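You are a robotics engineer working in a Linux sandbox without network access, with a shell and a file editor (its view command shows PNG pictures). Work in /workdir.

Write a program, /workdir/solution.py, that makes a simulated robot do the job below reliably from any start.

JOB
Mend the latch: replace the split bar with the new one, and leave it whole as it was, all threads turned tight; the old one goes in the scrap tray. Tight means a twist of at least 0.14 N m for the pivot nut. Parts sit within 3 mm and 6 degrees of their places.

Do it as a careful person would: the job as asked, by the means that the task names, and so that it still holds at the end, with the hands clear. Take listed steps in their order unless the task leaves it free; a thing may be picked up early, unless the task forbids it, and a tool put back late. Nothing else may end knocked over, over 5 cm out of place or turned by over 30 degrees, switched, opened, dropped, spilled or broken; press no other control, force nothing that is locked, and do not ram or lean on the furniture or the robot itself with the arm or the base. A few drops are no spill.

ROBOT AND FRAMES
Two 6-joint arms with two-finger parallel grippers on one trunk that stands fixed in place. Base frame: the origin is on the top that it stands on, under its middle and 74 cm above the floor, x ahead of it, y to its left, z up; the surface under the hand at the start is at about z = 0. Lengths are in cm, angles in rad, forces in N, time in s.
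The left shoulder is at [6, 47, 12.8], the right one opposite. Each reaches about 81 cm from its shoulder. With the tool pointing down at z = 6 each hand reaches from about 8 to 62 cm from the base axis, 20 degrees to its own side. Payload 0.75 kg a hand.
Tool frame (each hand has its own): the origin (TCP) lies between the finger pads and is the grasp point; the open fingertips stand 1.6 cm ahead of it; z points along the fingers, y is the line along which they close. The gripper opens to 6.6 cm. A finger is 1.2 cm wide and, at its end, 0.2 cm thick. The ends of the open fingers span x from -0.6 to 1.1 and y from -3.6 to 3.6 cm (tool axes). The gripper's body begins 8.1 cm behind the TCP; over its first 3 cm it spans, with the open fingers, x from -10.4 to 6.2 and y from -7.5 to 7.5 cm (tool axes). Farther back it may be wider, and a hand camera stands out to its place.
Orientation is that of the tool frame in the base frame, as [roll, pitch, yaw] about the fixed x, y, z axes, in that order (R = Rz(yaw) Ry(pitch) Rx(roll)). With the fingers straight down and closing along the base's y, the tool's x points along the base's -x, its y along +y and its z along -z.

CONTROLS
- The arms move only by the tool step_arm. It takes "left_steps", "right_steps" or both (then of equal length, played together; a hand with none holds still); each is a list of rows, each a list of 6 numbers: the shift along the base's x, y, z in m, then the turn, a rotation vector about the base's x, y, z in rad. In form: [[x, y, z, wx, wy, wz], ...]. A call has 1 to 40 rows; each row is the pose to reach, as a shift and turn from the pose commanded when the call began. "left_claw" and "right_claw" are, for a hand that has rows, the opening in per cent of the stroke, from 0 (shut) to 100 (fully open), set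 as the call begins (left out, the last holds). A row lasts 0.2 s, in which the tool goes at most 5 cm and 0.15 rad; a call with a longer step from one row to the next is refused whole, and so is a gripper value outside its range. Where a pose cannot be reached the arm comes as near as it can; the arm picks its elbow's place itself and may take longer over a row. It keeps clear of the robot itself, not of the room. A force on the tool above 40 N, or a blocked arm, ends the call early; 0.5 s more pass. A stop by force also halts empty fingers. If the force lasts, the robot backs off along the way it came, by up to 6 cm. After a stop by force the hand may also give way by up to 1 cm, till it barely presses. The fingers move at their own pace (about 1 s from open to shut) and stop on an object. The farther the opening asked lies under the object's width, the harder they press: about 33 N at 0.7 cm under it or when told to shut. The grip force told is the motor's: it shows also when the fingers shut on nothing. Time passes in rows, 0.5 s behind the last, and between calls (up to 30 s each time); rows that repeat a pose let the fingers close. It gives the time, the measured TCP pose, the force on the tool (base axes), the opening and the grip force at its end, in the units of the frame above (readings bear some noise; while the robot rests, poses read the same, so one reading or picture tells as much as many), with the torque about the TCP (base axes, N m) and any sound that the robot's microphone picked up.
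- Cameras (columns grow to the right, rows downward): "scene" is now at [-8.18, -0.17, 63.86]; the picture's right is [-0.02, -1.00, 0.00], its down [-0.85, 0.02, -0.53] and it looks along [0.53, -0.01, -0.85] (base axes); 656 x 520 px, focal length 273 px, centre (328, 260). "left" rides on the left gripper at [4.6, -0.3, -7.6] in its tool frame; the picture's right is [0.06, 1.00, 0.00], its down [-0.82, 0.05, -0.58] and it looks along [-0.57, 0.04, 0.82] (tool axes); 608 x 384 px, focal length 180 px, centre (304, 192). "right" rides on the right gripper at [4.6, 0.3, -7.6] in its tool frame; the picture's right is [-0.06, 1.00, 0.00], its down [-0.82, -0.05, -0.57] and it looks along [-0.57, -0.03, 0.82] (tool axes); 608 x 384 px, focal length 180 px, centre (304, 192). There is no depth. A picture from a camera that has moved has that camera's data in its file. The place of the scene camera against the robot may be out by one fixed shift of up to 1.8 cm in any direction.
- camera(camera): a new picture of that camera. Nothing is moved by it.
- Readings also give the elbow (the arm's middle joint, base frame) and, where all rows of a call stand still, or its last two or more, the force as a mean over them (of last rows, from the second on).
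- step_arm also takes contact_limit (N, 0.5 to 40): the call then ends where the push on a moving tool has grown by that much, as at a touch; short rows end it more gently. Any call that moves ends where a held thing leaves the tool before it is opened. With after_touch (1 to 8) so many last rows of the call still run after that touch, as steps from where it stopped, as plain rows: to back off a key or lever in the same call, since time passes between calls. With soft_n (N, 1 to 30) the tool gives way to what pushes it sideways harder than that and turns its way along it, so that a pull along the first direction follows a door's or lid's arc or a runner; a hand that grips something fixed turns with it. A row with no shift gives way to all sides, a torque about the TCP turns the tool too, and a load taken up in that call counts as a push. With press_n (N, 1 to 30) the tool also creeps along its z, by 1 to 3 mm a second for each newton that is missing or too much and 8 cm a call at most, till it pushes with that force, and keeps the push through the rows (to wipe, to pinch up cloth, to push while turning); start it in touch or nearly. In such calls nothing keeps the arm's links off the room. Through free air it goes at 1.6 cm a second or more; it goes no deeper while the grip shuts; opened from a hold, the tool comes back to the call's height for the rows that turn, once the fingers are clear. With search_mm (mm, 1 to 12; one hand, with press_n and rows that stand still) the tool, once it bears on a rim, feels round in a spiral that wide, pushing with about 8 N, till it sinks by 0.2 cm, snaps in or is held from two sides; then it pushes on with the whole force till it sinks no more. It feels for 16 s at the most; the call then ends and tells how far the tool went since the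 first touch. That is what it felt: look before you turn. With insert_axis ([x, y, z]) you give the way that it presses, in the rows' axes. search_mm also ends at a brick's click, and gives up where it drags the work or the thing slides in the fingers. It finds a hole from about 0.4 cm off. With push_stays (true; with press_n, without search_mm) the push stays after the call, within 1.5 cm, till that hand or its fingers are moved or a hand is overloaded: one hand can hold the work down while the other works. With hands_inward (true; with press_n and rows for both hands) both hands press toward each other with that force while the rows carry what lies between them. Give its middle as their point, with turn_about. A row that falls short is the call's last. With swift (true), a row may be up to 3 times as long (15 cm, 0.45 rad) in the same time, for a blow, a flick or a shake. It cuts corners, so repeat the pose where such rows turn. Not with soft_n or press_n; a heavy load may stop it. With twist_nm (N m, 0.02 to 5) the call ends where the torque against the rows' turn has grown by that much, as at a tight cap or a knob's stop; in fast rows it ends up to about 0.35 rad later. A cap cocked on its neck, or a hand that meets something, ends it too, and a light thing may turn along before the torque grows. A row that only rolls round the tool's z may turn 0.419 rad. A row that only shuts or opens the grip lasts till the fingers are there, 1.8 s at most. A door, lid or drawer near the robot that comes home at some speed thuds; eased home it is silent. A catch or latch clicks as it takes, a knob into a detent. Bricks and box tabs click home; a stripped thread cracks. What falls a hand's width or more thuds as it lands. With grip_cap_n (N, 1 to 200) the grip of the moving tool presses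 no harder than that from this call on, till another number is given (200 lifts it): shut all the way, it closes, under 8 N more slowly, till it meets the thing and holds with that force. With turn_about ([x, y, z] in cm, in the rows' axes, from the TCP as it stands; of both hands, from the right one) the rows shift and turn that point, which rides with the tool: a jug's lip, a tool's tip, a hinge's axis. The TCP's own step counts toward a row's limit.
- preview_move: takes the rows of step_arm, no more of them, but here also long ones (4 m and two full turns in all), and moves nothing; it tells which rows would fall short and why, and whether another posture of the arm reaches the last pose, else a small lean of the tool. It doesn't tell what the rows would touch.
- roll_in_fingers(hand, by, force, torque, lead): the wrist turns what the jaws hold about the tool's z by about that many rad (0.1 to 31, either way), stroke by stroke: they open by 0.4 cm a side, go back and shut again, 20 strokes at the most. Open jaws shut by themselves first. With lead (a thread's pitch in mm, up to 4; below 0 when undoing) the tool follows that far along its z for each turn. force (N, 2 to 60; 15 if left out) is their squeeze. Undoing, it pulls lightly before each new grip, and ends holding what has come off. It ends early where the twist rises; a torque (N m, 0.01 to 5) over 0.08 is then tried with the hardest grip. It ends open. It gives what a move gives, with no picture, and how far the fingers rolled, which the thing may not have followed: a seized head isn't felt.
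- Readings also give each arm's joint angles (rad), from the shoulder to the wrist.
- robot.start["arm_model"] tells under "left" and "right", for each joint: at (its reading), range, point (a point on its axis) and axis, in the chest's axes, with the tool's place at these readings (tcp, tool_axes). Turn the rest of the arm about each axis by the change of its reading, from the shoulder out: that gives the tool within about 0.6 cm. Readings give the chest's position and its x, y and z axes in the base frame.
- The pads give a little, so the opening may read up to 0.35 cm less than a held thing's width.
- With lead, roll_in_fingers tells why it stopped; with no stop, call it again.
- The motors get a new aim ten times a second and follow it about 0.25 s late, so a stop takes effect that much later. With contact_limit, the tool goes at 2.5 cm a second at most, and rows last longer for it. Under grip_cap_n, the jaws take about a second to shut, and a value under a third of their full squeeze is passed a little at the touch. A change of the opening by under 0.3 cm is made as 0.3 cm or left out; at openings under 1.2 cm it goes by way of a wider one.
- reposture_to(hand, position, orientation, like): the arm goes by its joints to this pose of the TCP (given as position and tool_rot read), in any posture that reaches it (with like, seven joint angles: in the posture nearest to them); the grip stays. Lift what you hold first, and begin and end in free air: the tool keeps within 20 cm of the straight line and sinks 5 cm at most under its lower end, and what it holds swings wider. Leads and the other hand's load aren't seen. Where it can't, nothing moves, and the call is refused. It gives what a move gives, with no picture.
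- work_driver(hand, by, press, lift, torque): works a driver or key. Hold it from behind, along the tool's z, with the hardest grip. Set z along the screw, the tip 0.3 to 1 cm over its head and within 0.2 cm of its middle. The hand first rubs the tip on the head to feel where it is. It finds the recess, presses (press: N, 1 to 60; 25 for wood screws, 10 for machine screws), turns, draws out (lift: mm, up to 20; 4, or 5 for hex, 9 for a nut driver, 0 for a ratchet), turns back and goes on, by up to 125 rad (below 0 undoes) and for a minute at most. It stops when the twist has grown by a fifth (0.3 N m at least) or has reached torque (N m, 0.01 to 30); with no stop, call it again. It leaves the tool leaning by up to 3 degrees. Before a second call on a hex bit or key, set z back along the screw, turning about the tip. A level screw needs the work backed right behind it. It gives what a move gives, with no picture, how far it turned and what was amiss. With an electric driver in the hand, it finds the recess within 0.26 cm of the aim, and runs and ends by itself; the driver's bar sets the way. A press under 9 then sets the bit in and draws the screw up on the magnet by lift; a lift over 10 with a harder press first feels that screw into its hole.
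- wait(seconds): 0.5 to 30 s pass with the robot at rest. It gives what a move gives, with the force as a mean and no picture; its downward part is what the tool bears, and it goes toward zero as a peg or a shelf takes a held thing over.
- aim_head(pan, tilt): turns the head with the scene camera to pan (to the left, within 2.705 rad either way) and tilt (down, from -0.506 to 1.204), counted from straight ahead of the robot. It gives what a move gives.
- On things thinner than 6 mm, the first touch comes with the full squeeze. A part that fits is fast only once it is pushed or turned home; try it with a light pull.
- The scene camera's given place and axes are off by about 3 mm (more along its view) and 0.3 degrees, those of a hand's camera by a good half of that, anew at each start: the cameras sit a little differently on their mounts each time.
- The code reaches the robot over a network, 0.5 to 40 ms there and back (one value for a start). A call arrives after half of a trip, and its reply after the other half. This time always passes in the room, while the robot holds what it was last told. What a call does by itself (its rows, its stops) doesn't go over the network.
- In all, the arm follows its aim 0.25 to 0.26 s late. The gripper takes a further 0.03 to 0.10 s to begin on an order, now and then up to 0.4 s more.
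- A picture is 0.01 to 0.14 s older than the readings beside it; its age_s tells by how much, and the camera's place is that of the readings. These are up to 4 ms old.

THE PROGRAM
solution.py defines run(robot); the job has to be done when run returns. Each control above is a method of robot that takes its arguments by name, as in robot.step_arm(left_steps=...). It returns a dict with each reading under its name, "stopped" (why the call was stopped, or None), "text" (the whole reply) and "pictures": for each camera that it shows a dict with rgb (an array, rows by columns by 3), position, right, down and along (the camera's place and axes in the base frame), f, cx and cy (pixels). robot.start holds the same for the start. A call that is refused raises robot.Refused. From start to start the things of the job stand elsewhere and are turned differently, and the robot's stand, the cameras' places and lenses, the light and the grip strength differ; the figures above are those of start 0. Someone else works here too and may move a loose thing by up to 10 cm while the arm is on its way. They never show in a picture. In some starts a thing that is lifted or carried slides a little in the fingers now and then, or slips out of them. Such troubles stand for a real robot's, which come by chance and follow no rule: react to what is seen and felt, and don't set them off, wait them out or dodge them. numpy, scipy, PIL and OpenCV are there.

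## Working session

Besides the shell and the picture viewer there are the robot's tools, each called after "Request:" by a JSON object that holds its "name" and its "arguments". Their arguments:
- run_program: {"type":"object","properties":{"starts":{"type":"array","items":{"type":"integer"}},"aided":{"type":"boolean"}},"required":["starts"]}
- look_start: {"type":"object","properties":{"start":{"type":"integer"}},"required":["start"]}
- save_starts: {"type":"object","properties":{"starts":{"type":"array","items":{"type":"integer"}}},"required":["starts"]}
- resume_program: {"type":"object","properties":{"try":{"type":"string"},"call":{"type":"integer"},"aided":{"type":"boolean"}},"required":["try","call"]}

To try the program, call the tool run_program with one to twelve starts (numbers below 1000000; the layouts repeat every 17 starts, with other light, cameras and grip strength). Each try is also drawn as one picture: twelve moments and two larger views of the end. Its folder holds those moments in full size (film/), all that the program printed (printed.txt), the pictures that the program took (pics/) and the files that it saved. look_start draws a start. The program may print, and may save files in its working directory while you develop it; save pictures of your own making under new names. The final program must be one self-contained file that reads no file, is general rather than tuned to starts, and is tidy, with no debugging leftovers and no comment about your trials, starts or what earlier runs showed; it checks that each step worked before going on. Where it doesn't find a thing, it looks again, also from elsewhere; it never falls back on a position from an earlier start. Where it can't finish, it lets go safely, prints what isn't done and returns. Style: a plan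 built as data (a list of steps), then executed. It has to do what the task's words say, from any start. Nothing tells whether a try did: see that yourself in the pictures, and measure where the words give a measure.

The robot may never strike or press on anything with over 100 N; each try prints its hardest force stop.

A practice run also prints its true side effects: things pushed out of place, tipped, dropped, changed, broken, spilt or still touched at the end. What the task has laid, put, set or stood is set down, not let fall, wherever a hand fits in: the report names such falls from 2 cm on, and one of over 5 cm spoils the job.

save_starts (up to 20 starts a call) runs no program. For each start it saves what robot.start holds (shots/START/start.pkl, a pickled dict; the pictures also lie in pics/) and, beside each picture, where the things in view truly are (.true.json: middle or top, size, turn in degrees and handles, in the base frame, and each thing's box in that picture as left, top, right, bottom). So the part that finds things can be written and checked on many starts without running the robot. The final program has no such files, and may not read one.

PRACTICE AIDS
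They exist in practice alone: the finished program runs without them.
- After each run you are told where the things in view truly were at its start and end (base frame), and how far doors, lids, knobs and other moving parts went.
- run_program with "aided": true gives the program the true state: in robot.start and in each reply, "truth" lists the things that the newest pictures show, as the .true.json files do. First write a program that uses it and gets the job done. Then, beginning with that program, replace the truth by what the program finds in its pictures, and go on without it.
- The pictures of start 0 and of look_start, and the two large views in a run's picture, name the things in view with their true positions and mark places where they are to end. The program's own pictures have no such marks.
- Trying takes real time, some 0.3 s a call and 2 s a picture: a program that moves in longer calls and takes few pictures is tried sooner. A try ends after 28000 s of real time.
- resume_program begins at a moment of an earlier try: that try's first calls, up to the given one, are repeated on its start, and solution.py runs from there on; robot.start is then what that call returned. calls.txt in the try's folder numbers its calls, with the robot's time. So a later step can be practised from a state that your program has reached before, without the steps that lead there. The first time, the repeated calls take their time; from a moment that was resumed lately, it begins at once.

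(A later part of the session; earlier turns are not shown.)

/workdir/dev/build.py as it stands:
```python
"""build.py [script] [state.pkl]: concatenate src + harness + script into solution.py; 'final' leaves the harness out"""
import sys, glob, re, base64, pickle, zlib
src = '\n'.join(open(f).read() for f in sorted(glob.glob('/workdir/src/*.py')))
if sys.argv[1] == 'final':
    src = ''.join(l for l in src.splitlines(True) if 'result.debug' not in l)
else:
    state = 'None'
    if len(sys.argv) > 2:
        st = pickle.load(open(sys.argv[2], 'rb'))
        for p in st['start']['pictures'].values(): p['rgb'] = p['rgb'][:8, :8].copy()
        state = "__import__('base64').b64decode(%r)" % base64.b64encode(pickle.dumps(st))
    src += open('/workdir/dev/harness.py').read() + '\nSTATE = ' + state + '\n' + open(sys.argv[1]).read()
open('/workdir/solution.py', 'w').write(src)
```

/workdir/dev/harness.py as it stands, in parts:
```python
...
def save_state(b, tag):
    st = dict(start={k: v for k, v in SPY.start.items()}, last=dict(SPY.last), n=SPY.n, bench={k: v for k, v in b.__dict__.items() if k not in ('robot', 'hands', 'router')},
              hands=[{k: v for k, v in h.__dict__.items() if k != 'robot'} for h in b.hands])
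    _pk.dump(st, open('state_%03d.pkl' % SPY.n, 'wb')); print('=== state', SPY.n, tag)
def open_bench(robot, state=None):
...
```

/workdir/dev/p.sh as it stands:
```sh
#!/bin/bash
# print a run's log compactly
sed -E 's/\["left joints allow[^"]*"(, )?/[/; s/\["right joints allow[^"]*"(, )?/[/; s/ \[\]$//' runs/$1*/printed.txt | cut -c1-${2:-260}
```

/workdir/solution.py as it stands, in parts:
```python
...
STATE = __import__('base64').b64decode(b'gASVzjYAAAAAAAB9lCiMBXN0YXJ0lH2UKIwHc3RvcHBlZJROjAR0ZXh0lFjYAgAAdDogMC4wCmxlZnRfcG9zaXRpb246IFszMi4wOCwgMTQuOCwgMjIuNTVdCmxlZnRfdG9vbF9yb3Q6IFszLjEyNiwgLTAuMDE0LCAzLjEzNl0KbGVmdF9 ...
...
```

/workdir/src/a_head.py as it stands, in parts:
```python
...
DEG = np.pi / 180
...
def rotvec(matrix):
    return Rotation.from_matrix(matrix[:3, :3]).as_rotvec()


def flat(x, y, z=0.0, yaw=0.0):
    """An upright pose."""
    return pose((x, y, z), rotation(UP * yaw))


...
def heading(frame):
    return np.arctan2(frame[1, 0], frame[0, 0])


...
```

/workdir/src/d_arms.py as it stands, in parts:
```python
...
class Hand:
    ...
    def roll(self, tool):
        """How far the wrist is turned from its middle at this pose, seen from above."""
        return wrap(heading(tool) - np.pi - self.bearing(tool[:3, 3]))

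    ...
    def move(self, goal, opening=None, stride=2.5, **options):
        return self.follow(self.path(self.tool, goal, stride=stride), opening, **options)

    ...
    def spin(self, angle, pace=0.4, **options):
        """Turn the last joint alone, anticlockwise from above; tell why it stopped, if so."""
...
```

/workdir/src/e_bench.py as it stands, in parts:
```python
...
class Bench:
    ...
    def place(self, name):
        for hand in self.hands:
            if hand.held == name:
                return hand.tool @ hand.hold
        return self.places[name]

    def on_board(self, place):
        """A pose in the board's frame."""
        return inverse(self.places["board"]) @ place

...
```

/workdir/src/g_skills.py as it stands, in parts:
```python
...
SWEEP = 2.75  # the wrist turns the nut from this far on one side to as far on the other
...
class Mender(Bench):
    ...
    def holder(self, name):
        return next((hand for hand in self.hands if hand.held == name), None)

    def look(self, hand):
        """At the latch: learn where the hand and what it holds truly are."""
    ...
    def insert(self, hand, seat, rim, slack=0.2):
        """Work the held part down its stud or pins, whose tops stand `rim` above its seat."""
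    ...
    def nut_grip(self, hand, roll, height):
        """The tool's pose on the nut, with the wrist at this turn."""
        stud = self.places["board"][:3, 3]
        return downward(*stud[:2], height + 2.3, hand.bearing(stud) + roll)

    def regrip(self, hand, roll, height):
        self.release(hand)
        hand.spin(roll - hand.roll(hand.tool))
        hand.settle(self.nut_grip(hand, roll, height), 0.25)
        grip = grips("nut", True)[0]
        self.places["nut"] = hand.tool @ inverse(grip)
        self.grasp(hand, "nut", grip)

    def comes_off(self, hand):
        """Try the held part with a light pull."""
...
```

```bash
cd /workdir && cat > dev/x8.py <<'E'
def run(robot):
    b = open_bench(robot, STATE)
    board = b.places['board']
    h = b.holder('nut')
    def tell(name='nut'):
        P = b.on_board(b.place(name)); print('   ==', name, P[:3, 3], rotvec(P) / DEG, 'roll', h.roll(h.tool))
    h.move(b.nut_grip(h, SWEEP, 5.8))
    seat = flat(*board[:2, 3], 4.4, heading(b.place('nut')))
    b.insert(h, seat, 0.3, 0.15); tell()
    save_state(b, 'nut on')
    h.spin(-SWEEP - h.roll(h.tool), 0.2)
    b.look(h); tell()
    print('comes off', b.comes_off(h))
    b.look(h); tell()
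    save_state(b, 'nut started')
    height = 4.3
    for k in range(8):
        b.regrip(h, SWEEP, height)
        stopped = h.spin(-SWEEP - h.roll(h.tool), 0.145, twist_nm=0.08)
        b.look(h); tell()
        height -= 0.11
        save_state(b, 'stroke')
        if stopped: break
E
python3 dev/build.py dev/x8.py runs/019_start1/state_245.pkl
```

```text
(no output)
```

Request:
{"name": "resume_program", "arguments": {"try": "019_start1", "call": 245, "aided": true}}

```text
start 1: the program ran to its end; ended at 497 s after 63 calls; force stops 0; side effects: latch nut is still touched; picture: runs/020_start1/film.png
truly, at the start (base frame, cm): new bar middle [14.8, 13.3, 2.0], turned 68.0 degrees; latch staple middle [38.3, 2.0, 3.6], turned -90.0 degrees; latch keeper middle [35.0, -6.6, 3.6], turned -90.0 degrees; pivot nut middle [37.7, 18.0, 4.9], turned -90.0 degrees; split bar middle [37.7, 6.0, 4.2], turned -90.0 degrees; latch scrap top [36.7, -22.0, 0.4], turned -90.0 degrees; scrap tray middle [36.7, -22.0, 1.5], turned -90.0 degrees; latch leaflet middle [58.7, 12.2, 13.3], turned -90.0 degrees; front shoe middle [24.4, 47.1, 2.5], turned -90.0 degrees; shoe spring middle [26.3, 52.9, 1.4], turned -90.0 degrees; shoe spring middle [22.5, 52.9, 1.4], turned -90.0 degrees
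truly, at the end (base frame, cm): new bar middle [37.9, 6.1, 4.2], turned -89.0 degrees; latch staple middle [38.3, 2.0, 3.7], turned -90.0 degrees; latch keeper middle [35.0, -6.6, 3.6], turned -90.0 degrees; pivot nut middle [37.7, 18.0, 4.9], turned 139.0 degrees; split bar middle [36.5, -22.1, 2.4], turned 180.0 degrees; latch scrap top [36.7, -22.0, 0.4], turned -90.0 degrees; latch leaflet middle [58.7, 12.2, 13.3], turned -90.0 degrees; scrap tray middle [36.7, -22.0, 1.5], turned -90.0 degrees; front shoe middle [24.4, 47.1, 2.5], turned -90.0 degrees; shoe spring middle [26.3, 52.9, 1.4], turned -90.0 degrees; shoe spring middle [22.5, 52.9, 1.4], turned -90.0 degrees
98 l t464 1x[0. 0. 0. 0. 0. 0.] {'left_claw': 0.0} p [37.43, 17.47, 6.03] r [-3.132, -0.032, -1.141] F [-1.0, 0.4, 0.5] T [0.01, -0.04, -0.12] w 3.03 
#299 l t478 38x[ 0.    0.    0.    0.21 -0.23 -5.49] {'twist_nm': 0.08} p [37.45, 17.5, 5.92] r [3.127, -0.026, -0.347] F [-0.3, -1.1, -0.2] T [0.11, -0.24, 0.09] w 3.03 
#300 camera left new bar[37.9, 6.1, 4.2] y-89.0 t0 staple[38.3, 2.0, 3.7] y-90.0 t0 nut[37.7, 18.0, 5.0] y44.0 t0 split bar[36.5, -22.1, 2.4] y180.0 t0
     fit21 board sup 1.00 ext 93 at [36.75 17.16  0.  ] yaw -0.1 tilt 0.1 change [-0.03  0.01  0.  ] [0.05 0.06 0.05]
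     fit22 nut sup 0.81 ext 26 at [36.74 17.15  3.76] yaw 158.3 tilt 0.8 change [ 0.13 -0.29 -0.02] [0.26 0.18 0.01]
   == nut [-0.05  0.    3.76] [  0.12  -1.15 158.49] roll -2.7420201625367713
=== state 300 stroke
#301 l t479 1x[0. 0. 0. 0. 0. 0.] {'left_claw': 68.18181818181819} p [37.49, 17.62, 5.93] r [3.13, -0.023, -0.349] F [-0.1, -0.3, -2.0] T [-0.02, -0.05, 0.07] w 4.51 
#302 l t482 14x[ 0.    0.    0.   -0.1   0.11  5.5 ]  p [37.68, 17.49, 5.65] r [3.126, -0.024, -1.14] F [6.2, -5.4, -1.5] T [-0.03, 0.06, -0.02] w 4.51 
#303 l t483 2x[-0.63  0.07  0.9  -0.01 -0.03 -0.  ]  p [37.37, 17.73, 6.57] r [-3.131, -0.046, -1.134] F [6.1, -5.1, -0.9] T [0.05, 0.06, -0.07] w 4.51 
#304 l t484 2x[ 0.37 -0.09 -0.57  0.    0.01  0.  ]  p [37.39, 17.71, 6.56] r [-3.13, -0.049, -1.134] F [-3.0, 3.2, -0.7] T [0.03, 0.0, 0.0] w 4.51 
#305 l t485 2x[ 0.06 -0.06 -0.58  0.01  0.01  0.  ]  p [37.33, 17.61, 5.99] r [-3.14, -0.036, -1.133] F [-5.1, 3.8, 0.9] T [-0.01, -0.1, 0.03] w 4.51 
#306 l t486 1x[0. 0. 0. 0. 0. 0.] {'left_claw': 0.0} p [37.41, 17.6, 5.98] r [-3.14, -0.042, -1.131] F [-4.1, 3.9, -0.1] T [0.03, -0.2, 0.07] w 3.0 
#307 l t497 38x[ 0.    0.    0.    0.18 -0.28 -5.49] {'twist_nm': 0.08} p [37.34, 17.47, 5.9] r [3.105, 0.005, 0.557] F [-0.5, 0.2, 1.2] T [-0.1, -0.05, -0.25] w 3.0 ['stopped in row 33 (left hand): the torque grew by the amount asked; the commanded pose is now the measured one']
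#308 camera left new bar[37.9, 6.1, 4.2] y-89.0 t0 staple[38.3, 2.0, 3.7] y-90.0 t0 nut[37.7, 18.0, 4.9] y139.0 t0 split bar[36.5, -22.1, 2.4] y180.0 t0
     fit23 board sup 1.00 ext 117 at [36.65 17.08 -0.  ] yaw -0.1 tilt 0.3 change [-0.16 -0.04 -0.  ] [-0.19 -0.2   0.1 ]
     fit24 nut sup 0.74 ext 24 at [36.79 17.15  3.7 ] yaw -149.8 tilt 0.9 change [ 0.22 -0.27 -0.  ] [0.38 0.22 0.01]
   == nut [0.  0.  3.7] [  -1.08    0.66 -149.67] roll -1.8403476634723654
=== state 308 stroke
```

```bash
cd /workdir && dev/p.sh 020 400 | grep -v -E "fit.* board" | sed -E 's/ split bar\[.*//; s/new bar\[.* nut\[/nut[/'
```

```text
#246 l t350 25x[-0.31  0.16  0.63 -0.11  0.13  2.8 ]  p [37.18, 17.6, 7.44] r [-3.136, -0.017, -1.358] F [-0.9, 1.0, -2.7] T [-0.02, -0.08, -0.07] w 3.0 
#247 l t351 3x[-0.24 -0.39  0.6  -0.02 -0.    0.22]  p [37.14, 17.23, 7.8] r [-3.137, -0.035, -1.134] F [2.9, -2.4, -2.5] T [0.0, 0.07, -0.06] w 3.0 
#248 camera left nut[37.4, 17.8, 6.9] y129.0 t4
     fit2 nut sup 0.84 ext 27 at [36.47 16.98  5.67] yaw -66.7 tilt 0.5 change [-0.01 -0.03 -0.07] [ 0.05  0.03 -0.  ]
#249 camera left nut[37.4, 17.8, 6.9] y129.0 t4
     fit4 nut sup 0.85 ext 27 at [36.46 16.97  5.7 ] yaw -66.8 tilt 0.5 change [ 0.01  0.   -0.02] [-0.01  0.02  0.  ]
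#250 l t355 9x[ 0.44  0.45 -1.5   0.01  0.01  0.  ]  p [37.44, 17.27, 7.51] r [-3.136, -0.047, -1.131] F [-1.8, 0.4, 1.3] T [-0.09, -0.03, 0.07] w 3.0 
#251 l t357 9x[-0.2   0.1  -0.24  0.    0.01 -0.  ]  p [37.39, 17.36, 7.35] r [-3.138, -0.042, -1.133] F [-1.2, 0.2, 1.8] T [-0.01, 0.0, 0.05] w 3.0 
#252 l t359 9x[-0.15  0.01 -0.08  0.    0.   -0.  ]  p [37.13, 17.43, 7.37] r [-3.135, -0.042, -1.136] F [-0.8, -0.3, 2.1] T [0.06, 0.01, 0.03] w 3.0 
#253 l t362 9x[ 0.11 -0.06 -0.1   0.    0.01  0.  ]  p [37.21, 17.28, 7.12] r [3.142, -0.042, -1.131] F [0.5, -1.7, 2.6] T [0.02, 0.05, 0.06] w 3.0 
#254 l t363 2x[ 0.    0.   -0.25  0.    0.    0.  ]  p [37.21, 17.34, 6.95] r [3.142, -0.04, -1.131] F [-0.6, -0.6, 2.7] T [0.04, 0.09, 0.04] w 3.0 
#255 l t364 2x[ 0.    0.   -0.25  0.    0.    0.  ]  p [37.19, 17.36, 6.75] r [3.142, -0.04, -1.131] F [1.2, -1.1, 2.7] T [0.01, 0.06, 0.08] w 3.0 
#256 l t364 2x[ 0.    0.   -0.25  0.    0.    0.  ]  p [37.2, 17.36, 6.74] r [3.141, -0.042, -1.131] F [-1.4, 1.0, 7.1] T [0.1, 0.13, 0.06] w 3.0 
#257 camera left nut[37.5, 17.9, 5.9] y129.0 t4
     fit6 nut sup 0.79 ext 26 at [36.54 17.06  4.64] yaw -66.6 tilt 0.3 change [ 0.01 -0.   -0.01] [ 0.02 -0.01  0.  ]
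#258 l t367 8x[ 0.07  0.02  0.    0.   -0.   -0.  ]  p [37.45, 17.46, 6.55] r [-3.131, -0.045, -1.138] F [-0.6, 1.3, 4.0] T [0.08, -0.25, 0.02] w 3.0 
#259 l t368 2x[ 0.    0.   -0.25  0.    0.    0.  ]  p [37.45, 17.46, 6.54] r [-3.133, -0.045, -1.138] F [-1.6, 2.4, 7.5] T [0.06, -0.13, -0.04] w 3.0 
#260 camera left nut[37.7, 18.0, 5.7] y129.0 t0
     fit8 nut sup 0.78 ext 25 at [36.82 17.14  4.45] yaw -67.0 tilt 0.1 change [0.02 0.01 0.01] [-0.11  0.06  0.  ]
   == nut [ 0.04 -0.    4.45] [ -0.11  -0.02 -66.78] roll 2.749257015885653
=== state 260 nut on
#261 l t375 28x[ 0.    0.    0.    0.13 -0.2  -5.49]  p [37.5, 17.51, 6.39] r [3.117, -0.033, -0.339] F [0.4, -0.1, 7.2] T [0.14, 0.03, 0.1] w 3.0 
#262 camera left nut[37.7, 18.0, 5.5] y175.0 t0
     fit10 nut sup 0.81 ext 26 at [36.72 17.16  4.33] yaw -21.2 tilt 0.1 change [-0.04  0.01  0.01] [-0.16  0.03 -0.01]
   == nut [-0.07  0.01  4.33] [  0.01  -0.13 -21.05] roll -2.734986748045688
#263 l t377 5x[0. 0. 0. 0. 0. 0.] {'press_n': 4, 'insert_axis': [0, 0, 1]} p [37.5, 17.51, 6.41] r [3.119, -0.03, -0.344] F [1.7, -1.4, -8.7] T [-0.22, -0.23, 0.06] w 3.0 
#264 l t378 5x[0. 0. 0. 0. 0. 0.] {'press_n': 4, 'insert_axis': [0, 0, 1]} p [37.5, 17.51, 6.41] r [3.119, -0.03, -0.344] F [1.2, -1.3, -6.8] T [-0.17, -0.21, 0.07] w 3.0 
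#265 l t380 5x[0. 0. 0. 0. 0. 0.] {'press_n': 4, 'insert_axis': [0, 0, 1]} p [37.49, 17.51, 6.41] r [3.119, -0.028, -0.344] F [2.0, -1.8, -8.2] T [-0.2, -0.2, 0.09] w 3.0 
comes off False
#266 camera left nut[37.7, 18.0, 5.5] y175.0 t0
     fit12 nut sup 0.81 ext 26 at [36.7  17.15  4.33] yaw -21.5 tilt 0.0 change [0.   0.   0.01] [-0.15  0.09 -0.  ]
   == nut [-0.08  0.01  4.33] [ -0.03   0.02 -21.31] roll -2.7394137422163536
=== state 266 nut started
#267 l t381 1x[0. 0. 0. 0. 0. 0.] {'left_claw': 68.18181818181819} p [37.28, 17.67, 6.45] r [3.126, -0.016, -0.344] F [1.5, -1.4, -0.7] T [-0.03, -0.04, -0.02] w 4.48 
#268 l t384 14x[ 0.    0.    0.   -0.11  0.17  5.49]  p [37.26, 17.48, 6.69] r [3.133, -0.026, -1.148] F [2.6, -2.5, -0.5] T [0.03, 0.02, -0.1] w 4.48 
#269 l t385 2x[ 0.06  0.35  0.41 -0.01 -0.03  0.02]  p [37.15, 17.88, 6.68] r [-3.135, -0.039, -1.131] F [6.3, -5.7, -1.5] T [0.03, 0.06, -0.05] w 4.48 
#270 l t386 2x[ 0.28 -0.22 -0.44  0.    0.01 -0.  ]  p [37.28, 17.77, 6.9] r [-3.133, -0.042, -1.131] F [-5.4, 5.1, -0.5] T [-0.01, -0.05, -0.05] w 4.48 
#271 l t387 2x[ 0.18 -0.14 -0.36  0.    0.01 -0.  ]  p [37.39, 17.67, 6.52] r [-3.14, -0.038, -1.126] F [-3.9, 3.5, 0.4] T [0.11, 0.02, -0.01] w 4.48 
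#272 l t388 1x[0. 0. 0. 0. 0. 0.] {'left_claw': 0.0} p [37.42, 17.63, 6.48] r [3.137, -0.037, -1.128] F [-4.4, 2.6, 0.5] T [-0.02, -0.07, 0.06] w 3.03 
#273 l t402 38x[ 0.    0.    0.    0.12 -0.26 -5.5 ] {'twist_nm': 0.08} p [37.36, 17.55, 6.29] r [3.124, -0.012, -0.34] F [-0.6, -1.9, 6.6] T [0.38, 0.12, 0.1] w 3.03 
#274 camera left nut[37.7, 18.0, 5.4] y-139.0 t0
     fit14 nut sup 0.86 ext 29 at [36.68 17.14  4.17] yaw 158.7 tilt 1.0 change [ 0.16 -0.27 -0.01] [0.23 0.22 0.  ]
   == nut [-0.11 -0.    4.17] [  1.07  -0.98 158.83] roll -2.735291249089305
=== state 274 stroke
#275 l t403 1x[0. 0. 0. 0. 0. 0.] {'left_claw': 68.18181818181819} p [37.59, 17.47, 6.31] r [3.119, -0.023, -0.344] F [-0.6, -0.5, -0.3] T [-0.07, -0.07, 0.03] w 4.55 
#276 l t406 14x[ 0.    0.    0.   -0.16  0.22  5.49]  p [37.66, 17.52, 6.28] r [-3.139, -0.033, -1.14] F [3.9, -3.6, 0.0] T [0.06, 0.11, -0.04] w 4.55 
#277 l t408 1x[0. 0. 0. 0. 0. 0.] {'left_claw': 0.0} p [37.5, 17.41, 6.29] r [3.136, -0.033, -1.136] F [2.1, -2.9, 1.6] T [0.07, 0.0, 0.05] w 3.0 
#278 l t420 38x[ 0.    0.    0.    0.1  -0.24 -5.49] {'twist_nm': 0.08} p [37.56, 17.47, 6.22] r [3.126, -0.01, -0.339] F [1.2, -2.1, 0.6] T [0.24, 0.04, 0.1] w 3.0 
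#279 camera left nut[37.7, 18.0, 5.3] y-94.0 t0
     fit16 nut sup 0.84 ext 26 at [36.66 17.14  4.03] yaw 158.9 tilt 1.3 change [-0.06 -0.26 -0.01] [ 0.21  0.05 -0.  ]
   == nut [-0.12 -0.    4.03] [  1.47  -1.09 159.03] roll -2.7339120244359956
=== state 279 stroke
#280 l t421 1x[0. 0. 0. 0. 0. 0.] {'left_claw': 68.18181818181819} p [37.56, 17.48, 6.22] r [3.126, -0.012, -0.349] F [-0.3, -0.1, -0.2] T [-0.08, -0.07, 0.09] w 4.48 
#281 l t424 14x[ 0.    0.    0.   -0.1   0.15  5.5 ]  p [37.78, 17.39, 6.15] r [3.133, -0.025, -1.147] F [3.7, -3.3, -0.4] T [0.05, 0.06, -0.04] w 4.48 
#282 l t425 2x[-0.71  0.16  0.73 -0.01 -0.03  0.  ]  p [37.15, 17.85, 6.5] r [-3.135, -0.037, -1.133] F [5.4, -4.1, -1.9] T [0.02, 0.05, -0.02] w 4.48 
#283 l t426 2x[ 0.45 -0.01 -0.46  0.    0.01  0.  ]  p [37.15, 17.86, 6.5] r [-3.135, -0.037, -1.133] F [-3.3, 3.6, 0.0] T [-0.02, -0.08, -0.1] w 4.48 
#284 l t427 2x[ 0.32 -0.22 -0.18 -0.    0.   -0.  ]  p [37.44, 17.59, 6.51] r [-3.14, -0.036, -1.128] F [-5.4, 4.2, 0.3] T [-0.05, -0.06, 0.03] w 4.48 
#285 l t428 1x[0. 0. 0. 0. 0. 0.] {'left_claw': 0.0} p [37.45, 17.55, 6.5] r [3.141, -0.038, -1.128] F [-5.1, 2.9, 1.5] T [0.02, -0.04, 0.06] w 3.03 
#286 l t436 38x[ 0.    0.    0.    0.14 -0.25 -5.5 ] {'twist_nm': 0.08} p [37.43, 17.5, 6.35] r [3.128, -0.012, -0.347] F [-0.4, -1.7, 4.9] T [0.49, 0.06, 0.14] w 3.03 
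#287 camera left nut[37.7, 18.0, 5.2] y-48.0 t0
     fit18 nut sup 0.82 ext 27 at [36.74 17.15  4.04] yaw 158.3 tilt 1.5 change [ 0.17 -0.29  0.13] [0.29 0.07 0.  ]
   == nut [-0.04  0.    4.04] [  1.53  -1.47 158.46] roll -2.7419995855053685
=== state 287 stroke
#288 l t438 1x[0. 0. 0. 0. 0. 0.] {'left_claw': 68.18181818181819} p [37.67, 17.5, 6.34] r [3.124, -0.021, -0.349] F [-0.2, 0.1, -0.6] T [0.07, 0.05, 0.04] w 4.51 
#289 l t441 14x[ 0.    0.    0.   -0.16  0.2   5.5 ]  p [37.73, 17.35, 6.36] r [3.138, -0.031, -1.147] F [2.9, -3.4, -0.3] T [0.02, 0.01, -0.1] w 4.51 
#290 l t442 2x[-0.72  0.24  0.4  -0.01 -0.02  0.  ]  p [37.22, 17.83, 6.33] r [-3.138, -0.04, -1.128] F [6.3, -4.8, -0.5] T [0.0, 0.07, -0.06] w 4.51 
#291 l t443 2x[ 0.18 -0.19 -0.57  0.01  0.01 -0.01]  p [37.23, 17.83, 6.29] r [-3.14, -0.033, -1.128] F [-5.4, 5.4, -0.3] T [-0.06, -0.03, 0.06] w 4.51 
#292 l t444 2x[ 0.43 -0.01 -0.1  -0.   -0.    0.  ]  p [37.47, 17.59, 6.23] r [-3.14, -0.037, -1.127] F [-4.3, 2.7, -0.4] T [0.02, 0.03, 0.0] w 4.51 
#293 l t445 1x[0. 0. 0. 0. 0. 0.] {'left_claw': 0.0} p [37.43, 17.56, 6.23] r [3.141, -0.037, -1.127] F [-3.7, 3.2, 0.4] T [-0.06, -0.1, 0.05] w 3.0 
#294 l t458 38x[ 0.    0.    0.    0.15 -0.25 -5.5 ] {'twist_nm': 0.08} p [37.41, 17.53, 6.11] r [3.127, -0.019, -0.349] F [-0.4, -0.6, 6.5] T [0.28, 0.09, 0.1] w 3.0 
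#295 camera left nut[37.7, 18.0, 5.1] y-4.0 t0
     fit20 nut sup 0.82 ext 27 at [36.75 17.15  3.91] yaw 158.3 tilt 1.0 change [ 0.14 -0.29  0.02] [ 0.27  0.17 -0.  ]
   == nut [-0.04  0.    3.91] [  0.65  -1.23 158.42] roll -2.742969096167722
=== state 295 stroke
#296 l t460 1x[0. 0. 0. 0. 0. 0.] {'left_claw': 68.18181818181819} p [37.53, 17.44, 6.14] r [3.122, -0.031, -0.354] F [0.3, -0.9, -1.3] T [-0.03, -0.09, 0.04] w 4.48 
#297 l t463 14x[ 0.    0.    0.   -0.24  0.26  5.49]  p [37.62, 17.65, 6.04] r [-3.129, -0.032, -1.147] F [-1.7, 1.4, -0.8] T [-0.02, -0.02, -0.05] w 4.48 
#298 l t464 1x[0. 0. 0. 0. 0. 0.] {'left_claw': 0.0} p [37.43, 17.47, 6.03] r [-3.132, -0.032, -1.141] F [-1.0, 0.4, 0.5] T [0.01, -0.04, -0.12] w 3.03 
#299 l t478 38x[ 0.    0.    0.    0.21 -0.23 -5.49] {'twist_nm': 0.08} p [37.45, 17.5, 5.92] r [3.127, -0.026, -0.347] F [-0.3, -1.1, -0.2] T [0.11, -0.24, 0.09] w 3.03 
#300 camera left nut[37.7, 18.0, 5.0] y44.0 t0
     fit22 nut sup 0.81 ext 26 at [36.74 17.15  3.76] yaw 158.3 tilt 0.8 change [ 0.13 -0.29 -0.02] [0.26 0.18 0.01]
   == nut [-0.05  0.    3.76] [  0.12  -1.15 158.49] roll -2.7420201625367713
=== state 300 stroke
#301 l t479 1x[0. 0. 0. 0. 0. 0.] {'left_claw': 68.18181818181819} p [37.49, 17.62, 5.93] r [3.13, -0.023, -0.349] F [-0.1, -0.3, -2.0] T [-0.02, -0.05, 0.07] w 4.51 
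#302 l t482 14x[ 0.    0.    0.   -0.1   0.11  5.5 ]  p [37.68, 17.49, 5.65] r [3.126, -0.024, -1.14] F [6.2, -5.4, -1.5] T [-0.03, 0.06, -0.02] w 4.51 
#303 l t483 2x[-0.63  0.07  0.9  -0.01 -0.03 -0.  ]  p [37.37, 17.73, 6.57] r [-3.131, -0.046, -1.134] F [6.1, -5.1, -0.9] T [0.05, 0.06, -0.07] w 4.51 
#304 l t484 2x[ 0.37 -0.09 -0.57  0.    0.01  0.  ]  p [37.39, 17.71, 6.56] r [-3.13, -0.049, -1.134] F [-3.0, 3.2, -0.7] T [0.03, 0.0, 0.0] w 4.51 
#305 l t485 2x[ 0.06 -0.06 -0.58  0.01  0.01  0.  ]  p [37.33, 17.61, 5.99] r [-3.14, -0.036, -1.133] F [-5.1, 3.8, 0.9] T [-0.01, -0.1, 0.03] w 4.51 
#306 l t486 1x[0. 0. 0. 0. 0. 0.] {'left_claw': 0.0} p [37.41, 17.6, 5.98] r [-3.14, -0.042, -1.131] F [-4.1, 3.9, -0.1] T [0.03, -0.2, 0.07] w 3.0 
#307 l t497 38x[ 0.    0.    0.    0.18 -0.28 -5.49] {'twist_nm': 0.08} p [37.34, 17.47, 5.9] r [3.105, 0.005, 0.557] F [-0.5, 0.2, 1.2] T [-0.1, -0.05, -0.25] w 3.0 ['stopped in row 33 (left hand): the torque grew by the amount asked; the commanded pose is now the measured one']
#308 camera left nut[37.7, 18.0, 4.9] y139.0 t0
     fit24 nut sup 0.74 ext 24 at [36.79 17.15  3.7 ] yaw -149.8 tilt 0.9 change [ 0.22 -0.27 -0.  ] [0.38 0.22 0.01]
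   == nut [0.  0.  3.7] [  -1.08    0.66 -149.67] roll -1.8403476634723654
=== state 308 stroke
```

```bash
cd /workdir && ls -la . src dev runs 2>/dev/null | head -120 && wc -l src/*.py
```

```text
.:
total 112
drwxr-xr-x  9 agent agent  4096 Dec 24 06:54 .
drwxr-xr-x 22 root  root   4096 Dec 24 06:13 ..
drwxr-xr-x  2 agent agent  4096 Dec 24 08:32 dev
drwxr-xr-x  2 agent agent  4096 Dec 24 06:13 pics
drwxr-xr-x 22 agent agent  4096 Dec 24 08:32 runs
drwxr-xr-x 19 agent agent  4096 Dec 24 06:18 shots
-rw-r--r--  1 agent agent 74345 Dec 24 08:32 solution.py
drwxr-xr-x  2 agent agent  4096 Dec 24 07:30 src
drwxr-xr-x  3 agent agent  4096 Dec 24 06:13 start0
drwxr-xr-x  2 agent agent  4096 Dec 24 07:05 v

dev:
total 188
drwxr-xr-x 2 agent agent 4096 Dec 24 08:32 .
drwxr-xr-x 9 agent agent 4096 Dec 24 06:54 ..
-rw-r--r-- 1 agent agent 6806 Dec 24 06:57 ba.py
-rw-r--r-- 1 agent agent 9767 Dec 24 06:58 ba_poses.pkl
-rw-r--r-- 1 agent agent 8470 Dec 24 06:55 board_fits.pkl
-rw-r--r-- 1 agent agent  778 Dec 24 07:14 build.py
-rw-r--r-- 1 agent agent  831 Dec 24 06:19 e1.py
-rw-r--r-- 1 agent agent  498 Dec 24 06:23 e2.py
-rw-r--r-- 1 agent agent  850 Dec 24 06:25 e3.py
-rw-r--r-- 1 agent agent 1307 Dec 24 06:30 e4.py
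-rw-r--r-- 1 agent agent 1184 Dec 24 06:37 e5.py
-rw-r--r-- 1 agent agent 1703 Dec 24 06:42 e6.py
-rw-r--r-- 1 agent agent 1024 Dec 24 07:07 e7.py
-rw-r--r-- 1 agent agent 4128 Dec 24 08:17 harness.py
-rw-r--r-- 1 agent agent 1116 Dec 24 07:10 id.py
-rw-r--r-- 1 agent agent  838 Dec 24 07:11 id2.py
-rw-r--r-- 1 agent agent  766 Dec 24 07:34 id3.py
-rw-r--r-- 1 agent agent 2688 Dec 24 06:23 lib0.py
-rw-r--r-- 1 agent agent  757 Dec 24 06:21 mont.py
-rwxr-xr-x 1 agent agent  180 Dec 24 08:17 p.sh
-rw-r--r-- 1 agent agent 2064 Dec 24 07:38 refit.py
-rw-r--r-- 1 agent agent 1104 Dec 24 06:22 t1.py
-rw-r--r-- 1 agent agent 1030 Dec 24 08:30 t10.py
-rw-r--r-- 1 agent agent 1738 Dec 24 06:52 t2.py
-rw-r--r-- 1 agent agent 1466 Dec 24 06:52 t3.py
-rw-r--r-- 1 agent agent 1360 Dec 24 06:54 t4.py
-rw-r--r-- 1 agent agent 1920 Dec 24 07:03 t5.py
-rw-r--r-- 1 agent agent  975 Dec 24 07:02 t6.py
-rw-r--r-- 1 agent agent 2263 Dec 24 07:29 t7.py
-rw-r--r-- 1 agent agent  363 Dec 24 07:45 t8.py
-rw-r--r-- 1 agent agent 1899 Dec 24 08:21 t9.py
-rw-r--r-- 1 agent agent 1217 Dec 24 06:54 vt.py
-rw-r--r-- 1 agent agent 1800 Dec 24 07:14 x1.py
-rw-r--r-- 1 agent agent  961 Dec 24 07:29 x2.py
-rw-r--r-- 1 agent agent  702 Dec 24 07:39 x3.py
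-rw-r--r-- 1 agent agent  909 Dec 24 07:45 x4.py
-rw-r--r-- 1 agent agent  855 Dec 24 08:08 x5.py
-rw-r--r-- 1 agent agent 1124 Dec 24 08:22 x6.py
-rw-r--r-- 1 agent agent 1271 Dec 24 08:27 x7.py
-rw-r--r-- 1 agent agent  819 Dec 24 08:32 x8.py
-rw-r--r-- 1 agent agent  891 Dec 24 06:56 z1.py

runs:
total 88
drwxr-xr-x 22 agent agent 4096 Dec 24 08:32 .
drwxr-xr-x  9 agent agent 4096 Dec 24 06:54 ..
drwxr-xr-x  4 agent agent 4096 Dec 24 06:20 002_start0
drwxr-xr-x  4 agent agent 4096 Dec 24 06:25 003_start0
drwxr-xr-x  4 agent agent 4096 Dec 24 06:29 004_start0
drwxr-xr-x  4 agent agent 4096 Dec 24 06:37 005_start0
drwxr-xr-x  4 agent agent 4096 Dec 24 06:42 006_start0
drwxr-xr-x  4 agent agent 4096 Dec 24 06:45 007_start0
drwxr-xr-x  4 agent agent 4096 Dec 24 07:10 008_start0
drwxr-xr-x  4 agent agent 4096 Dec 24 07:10 008_start1
drwxr-xr-x  4 agent agent 4096 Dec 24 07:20 009_start1
drwxr-xr-x  4 agent agent 4096 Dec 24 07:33 010_start1
drwxr-xr-x  4 agent agent 4096 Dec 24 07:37 011_start1
drwxr-xr-x  4 agent agent 4096 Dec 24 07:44 012_start1
drwxr-xr-x  4 agent agent 4096 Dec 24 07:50 013_start1
drwxr-xr-x  4 agent agent 4096 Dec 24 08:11 014_start1
drwxr-xr-x  4 agent agent 4096 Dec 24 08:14 015_start1
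drwxr-xr-x  4 agent agent 4096 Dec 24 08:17 016_start1
drwxr-xr-x  4 agent agent 4096 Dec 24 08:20 017_start1
drwxr-xr-x  4 agent agent 4096 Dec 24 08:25 018_start1
drwxr-xr-x  4 agent agent 4096 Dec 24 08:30 019_start1
drwxr-xr-x  4 agent agent 4096 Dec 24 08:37 020_start1

src:
total 76
drwxr-xr-x 2 agent agent  4096 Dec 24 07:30 .
drwxr-xr-x 9 agent agent  4096 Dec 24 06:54 ..
-rw-r--r-- 1 agent agent  1743 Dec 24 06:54 a_head.py
-rw-r--r-- 1 agent agent  4888 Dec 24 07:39 b_models.py
-rw-r--r-- 1 agent agent 13759 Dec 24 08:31 c_vision.py
-rw-r--r-- 1 agent agent  9695 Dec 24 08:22 d_arms.py
-rw-r--r-- 1 agent agent  5794 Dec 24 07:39 e_bench.py
-rw-r--r-- 1 agent agent  6047 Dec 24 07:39 f_routes.py
-rw-r--r-- 1 agent agent  8401 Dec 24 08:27 g_skills.py
   71 src/a_head.py
  104 src/b_models.py
  265 src/c_vision.py
  201 src/d_arms.py
  128 src/e_bench.py
  123 src/f_routes.py
  186 src/g_skills.py
 1078 total
```

```bash
cd /workdir && cat src/a_head.py src/b_models.py
```

```text
"""Mend the door latch: swap the split bar for the new one.

Lengths are in cm and angles in rad. A pose is a 4x4 matrix in the base frame.
The arms' readings are too coarse for the fits, so solid models of the parts
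are laid over the pictures: the latch board tells where a hand truly is, and a
part's outline tells how it lies on the bench or in the fingers.
"""
import cv2
import numpy as np
from scipy.spatial import ConvexHull
from scipy.spatial.transform import Rotation

DEG = np.pi / 180
UP = np.array([0.0, 0.0, 1.0])


# ---------------------------------------------------------------- poses

def pose(position=(0, 0, 0), rotation=None):
    result = np.eye(4)
    result[:3, 3] = position
    if rotation is not None:
        result[:3, :3] = rotation
    return result


def rotation(vector):
    return Rotation.from_rotvec(vector).as_matrix()


def rotvec(matrix):
    return Rotation.from_matrix(matrix[:3, :3]).as_rotvec()


def flat(x, y, z=0.0, yaw=0.0):
    """An upright pose."""
    return pose((x, y, z), rotation(UP * yaw))


def inverse(frame):
    return pose(-frame[:3, :3].T @ frame[:3, 3], frame[:3, :3].T)


def apply(frame, points):
    return np.asarray(points, float) @ frame[:3, :3].T + frame[:3, 3]


def shifted(frame, shift):
    return pose(shift) @ frame


def turned(frame, vector, about):
    """The pose turned by a rotation vector about a point."""
    return pose(about, rotation(vector)) @ pose(-np.asarray(about, float)) @ frame


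def heading(frame):
    return np.arctan2(frame[1, 0], frame[0, 0])


def tilt(frame):
    return np.arccos(np.clip(frame[2, 2], -1, 1))


def wrap(angle):
    return (angle + np.pi) % (2 * np.pi) - np.pi


def norm(vector):
    return float(np.linalg.norm(vector))


# ---------------------------------------------------------------- models

# Colours of level faces against the bench: log brightness, log red/green, log green/blue.
COLOURS = {
    "plank": (0.55, -0.06, -0.05),
    "walnut": (-0.2, 0.08, -0.05),
    "beech": (0.2, 0.12, 0.2),
    "dowel": (-0.15, 0.16, 0.25),
    "grey": (0.1, -0.11, -0.15),
    "steel": (0.3, -0.07, -0.08),
    "red": (-0.3, 0.62, -0.1),
    "finger": (-1.0, -0.09, -0.15),
}
SIDE_SHADE = np.array([-0.9, 0.04, 0.08])
CHANNEL_WEIGHT = np.array([1.0, 4.0, 4.0])


class Solid:
    """A convex piece of a thing, with points spread along its edges."""

    def __init__(self, corners, colour, spacing=0.25, traced=True):
        self.corners = np.asarray(corners, float)
        self.colour = np.array(COLOURS[colour])
        hull = ConvexHull(self.corners)
        self.planes, face = np.unique(hull.equations.round(5), axis=0, return_inverse=True)
        self.centre = self.corners.mean(0)
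        self.radius = np.linalg.norm(self.corners - self.centre, axis=1).max()
        rows = []
        for i, j in np.ndindex(hull.neighbors.shape if traced else (0, 0)):
            one, other = face[i], face[hull.neighbors[i, j]]
            if one < other:
                a, b = self.corners[np.delete(hull.simplices[i], j)]
                count = max(1, round(norm(b - a) / spacing))
                rows += [[*(a + (b - a) * (k + 0.5) / count), *((b - a) / count),
                          *self.planes[one, :3], *self.planes[other, :3]] for k in range(count)]
        self.edges = np.array(rows).reshape(-1, 4, 3)


def box(xs, ys, zs, colour, **options):
    return Solid([(x, y, z) for x in xs for y in ys for z in zs], colour, **options)


def lathe(x, y, profile, colour, sides=20, **options):
    """An upright round piece; the profile lists (height, radius)."""
    angles = np.arange(sides) * 2 * np.pi / sides
    return Solid([(x + r * np.cos(a), y + r * np.sin(a), z) for z, r in profile for a in angles],
                 colour, **options)


class Model:
    """The solids of a thing, and dark seams on it as pairs of end points."""

    def __init__(self, solids, seams=()):
        self.solids = solids
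        self.corners = np.vstack([solid.corners for solid in solids])
        rows = []
        for a, b in np.array(seams, float):
            count = round(norm(b - a) / 0.35)
            rows += [[a + (b - a) * (k + 0.5) / count, (b - a) / count] for k in range(count)]
        self.seams = np.array(rows).reshape(-1, 2, 3)


def bar_model(colour):
    return Model([box((-1.4, 1.4), (-25.5, 1.5), (0, 1.48), colour, spacing=0.35),
                  lathe(0, -10.4, [(1.48, 0.65), (2.2, 0.65)], colour, 12),
                  lathe(0, -10.4, [(2.2, 0.65), (3.3, 1.2), (4.0, 0.9)], colour)])


def tray_model():
    rim = [(x * 3.6 + 1.4 * np.cos(a), y * 13.6 + 1.4 * np.sin(a))
           for turn, (x, y) in enumerate(((1, 1), (-1, 1), (-1, -1), (1, -1)))
           for a in (turn + np.array([0, 0.5, 1])) * np.pi / 2]
    walls = [Solid([(x * scale, y * scale, z) for x, y in (rim[k - 1], rim[k]) for z in (0, 3)
                    for scale in (1, 0.99)], "red", spacing=0.6) for k in range(len(rim))]
    return Model(walls + [Solid([(x, y, z) for x, y in rim for z in (0, 0.4)], "red", traced=False)])


# The board's origin is under the stud and the bars' in their holes; the latch points along -y.
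MODELS = {
    "board": Model(
        [box((-7.47, 7.47), (-27, 5.5), (0, 2.2), "plank", spacing=0.35),
         box((-5.85, -1.42), (-25.8, -23.45), (2.2, 4.87), "walnut"),
         box((-5.85, 0.4), (-25.8, -23.45), (3.88, 4.87), "walnut"),
         lathe(-2.48, -16, [(2.2, 0.36), (3.35, 0.36)], "dowel", 12),
         lathe(3.72, -16, [(2.2, 0.36), (3.35, 0.36)], "dowel", 12),
         lathe(0, 0, [(2.2, 0.4), (4.7, 0.4)], "steel", 12, traced=False)],
        [((-7.3, y, 2.2), (7.3, y, 2.2)) for y in (-3.66, -12.86, -22.13)]),
    "tray": tray_model(),
    "old bar": bar_model("grey"),
    "new bar": bar_model("beech"),
    "staple": Model([box((-4.17, 4.17), (-1.18, 1.18), (1.7, 2.7), "walnut"),
                     box((-4.17, -2.0), (-1.18, 1.18), (0, 2.7), "walnut"),
                     box((2.1, 4.17), (-1.18, 1.18), (0, 2.7), "walnut")]),
    "nut": Model([lathe(0, 0, [(0, 1.88), (0.35, 1.88), (2.1, 1.62), (2.5, 1.34)], "walnut", 32)]),
}

FINGER_OUTLINE = [(0.7, 0, 1.8), (-0.7, 0, 1.8), (0.7, 0.3, 1.8), (-0.7, 0.3, 1.8),
                  (-3.1, 0.6, -5.2), (-3.1, 3.0, -5.2), (2.1, 2.5, -3.6), (1.5, 0.5, -3.6)]
KNUCKLE_OUTLINE = [(x, y, z) for y in (0.6, 3.4) for x, z in
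                   ((2.2, -3.4), (2.7, -4.5), (2.4, -5.8), (1.4, -7.5), (-2.6, -7.5), (-2.6, -5))]
FINGERS = {side: Model([Solid(np.array(outline) * (1, side, 1), "finger", traced=False)
                        for outline in (FINGER_OUTLINE, KNUCKLE_OUTLINE)]) for side in (-1, 1)}
```

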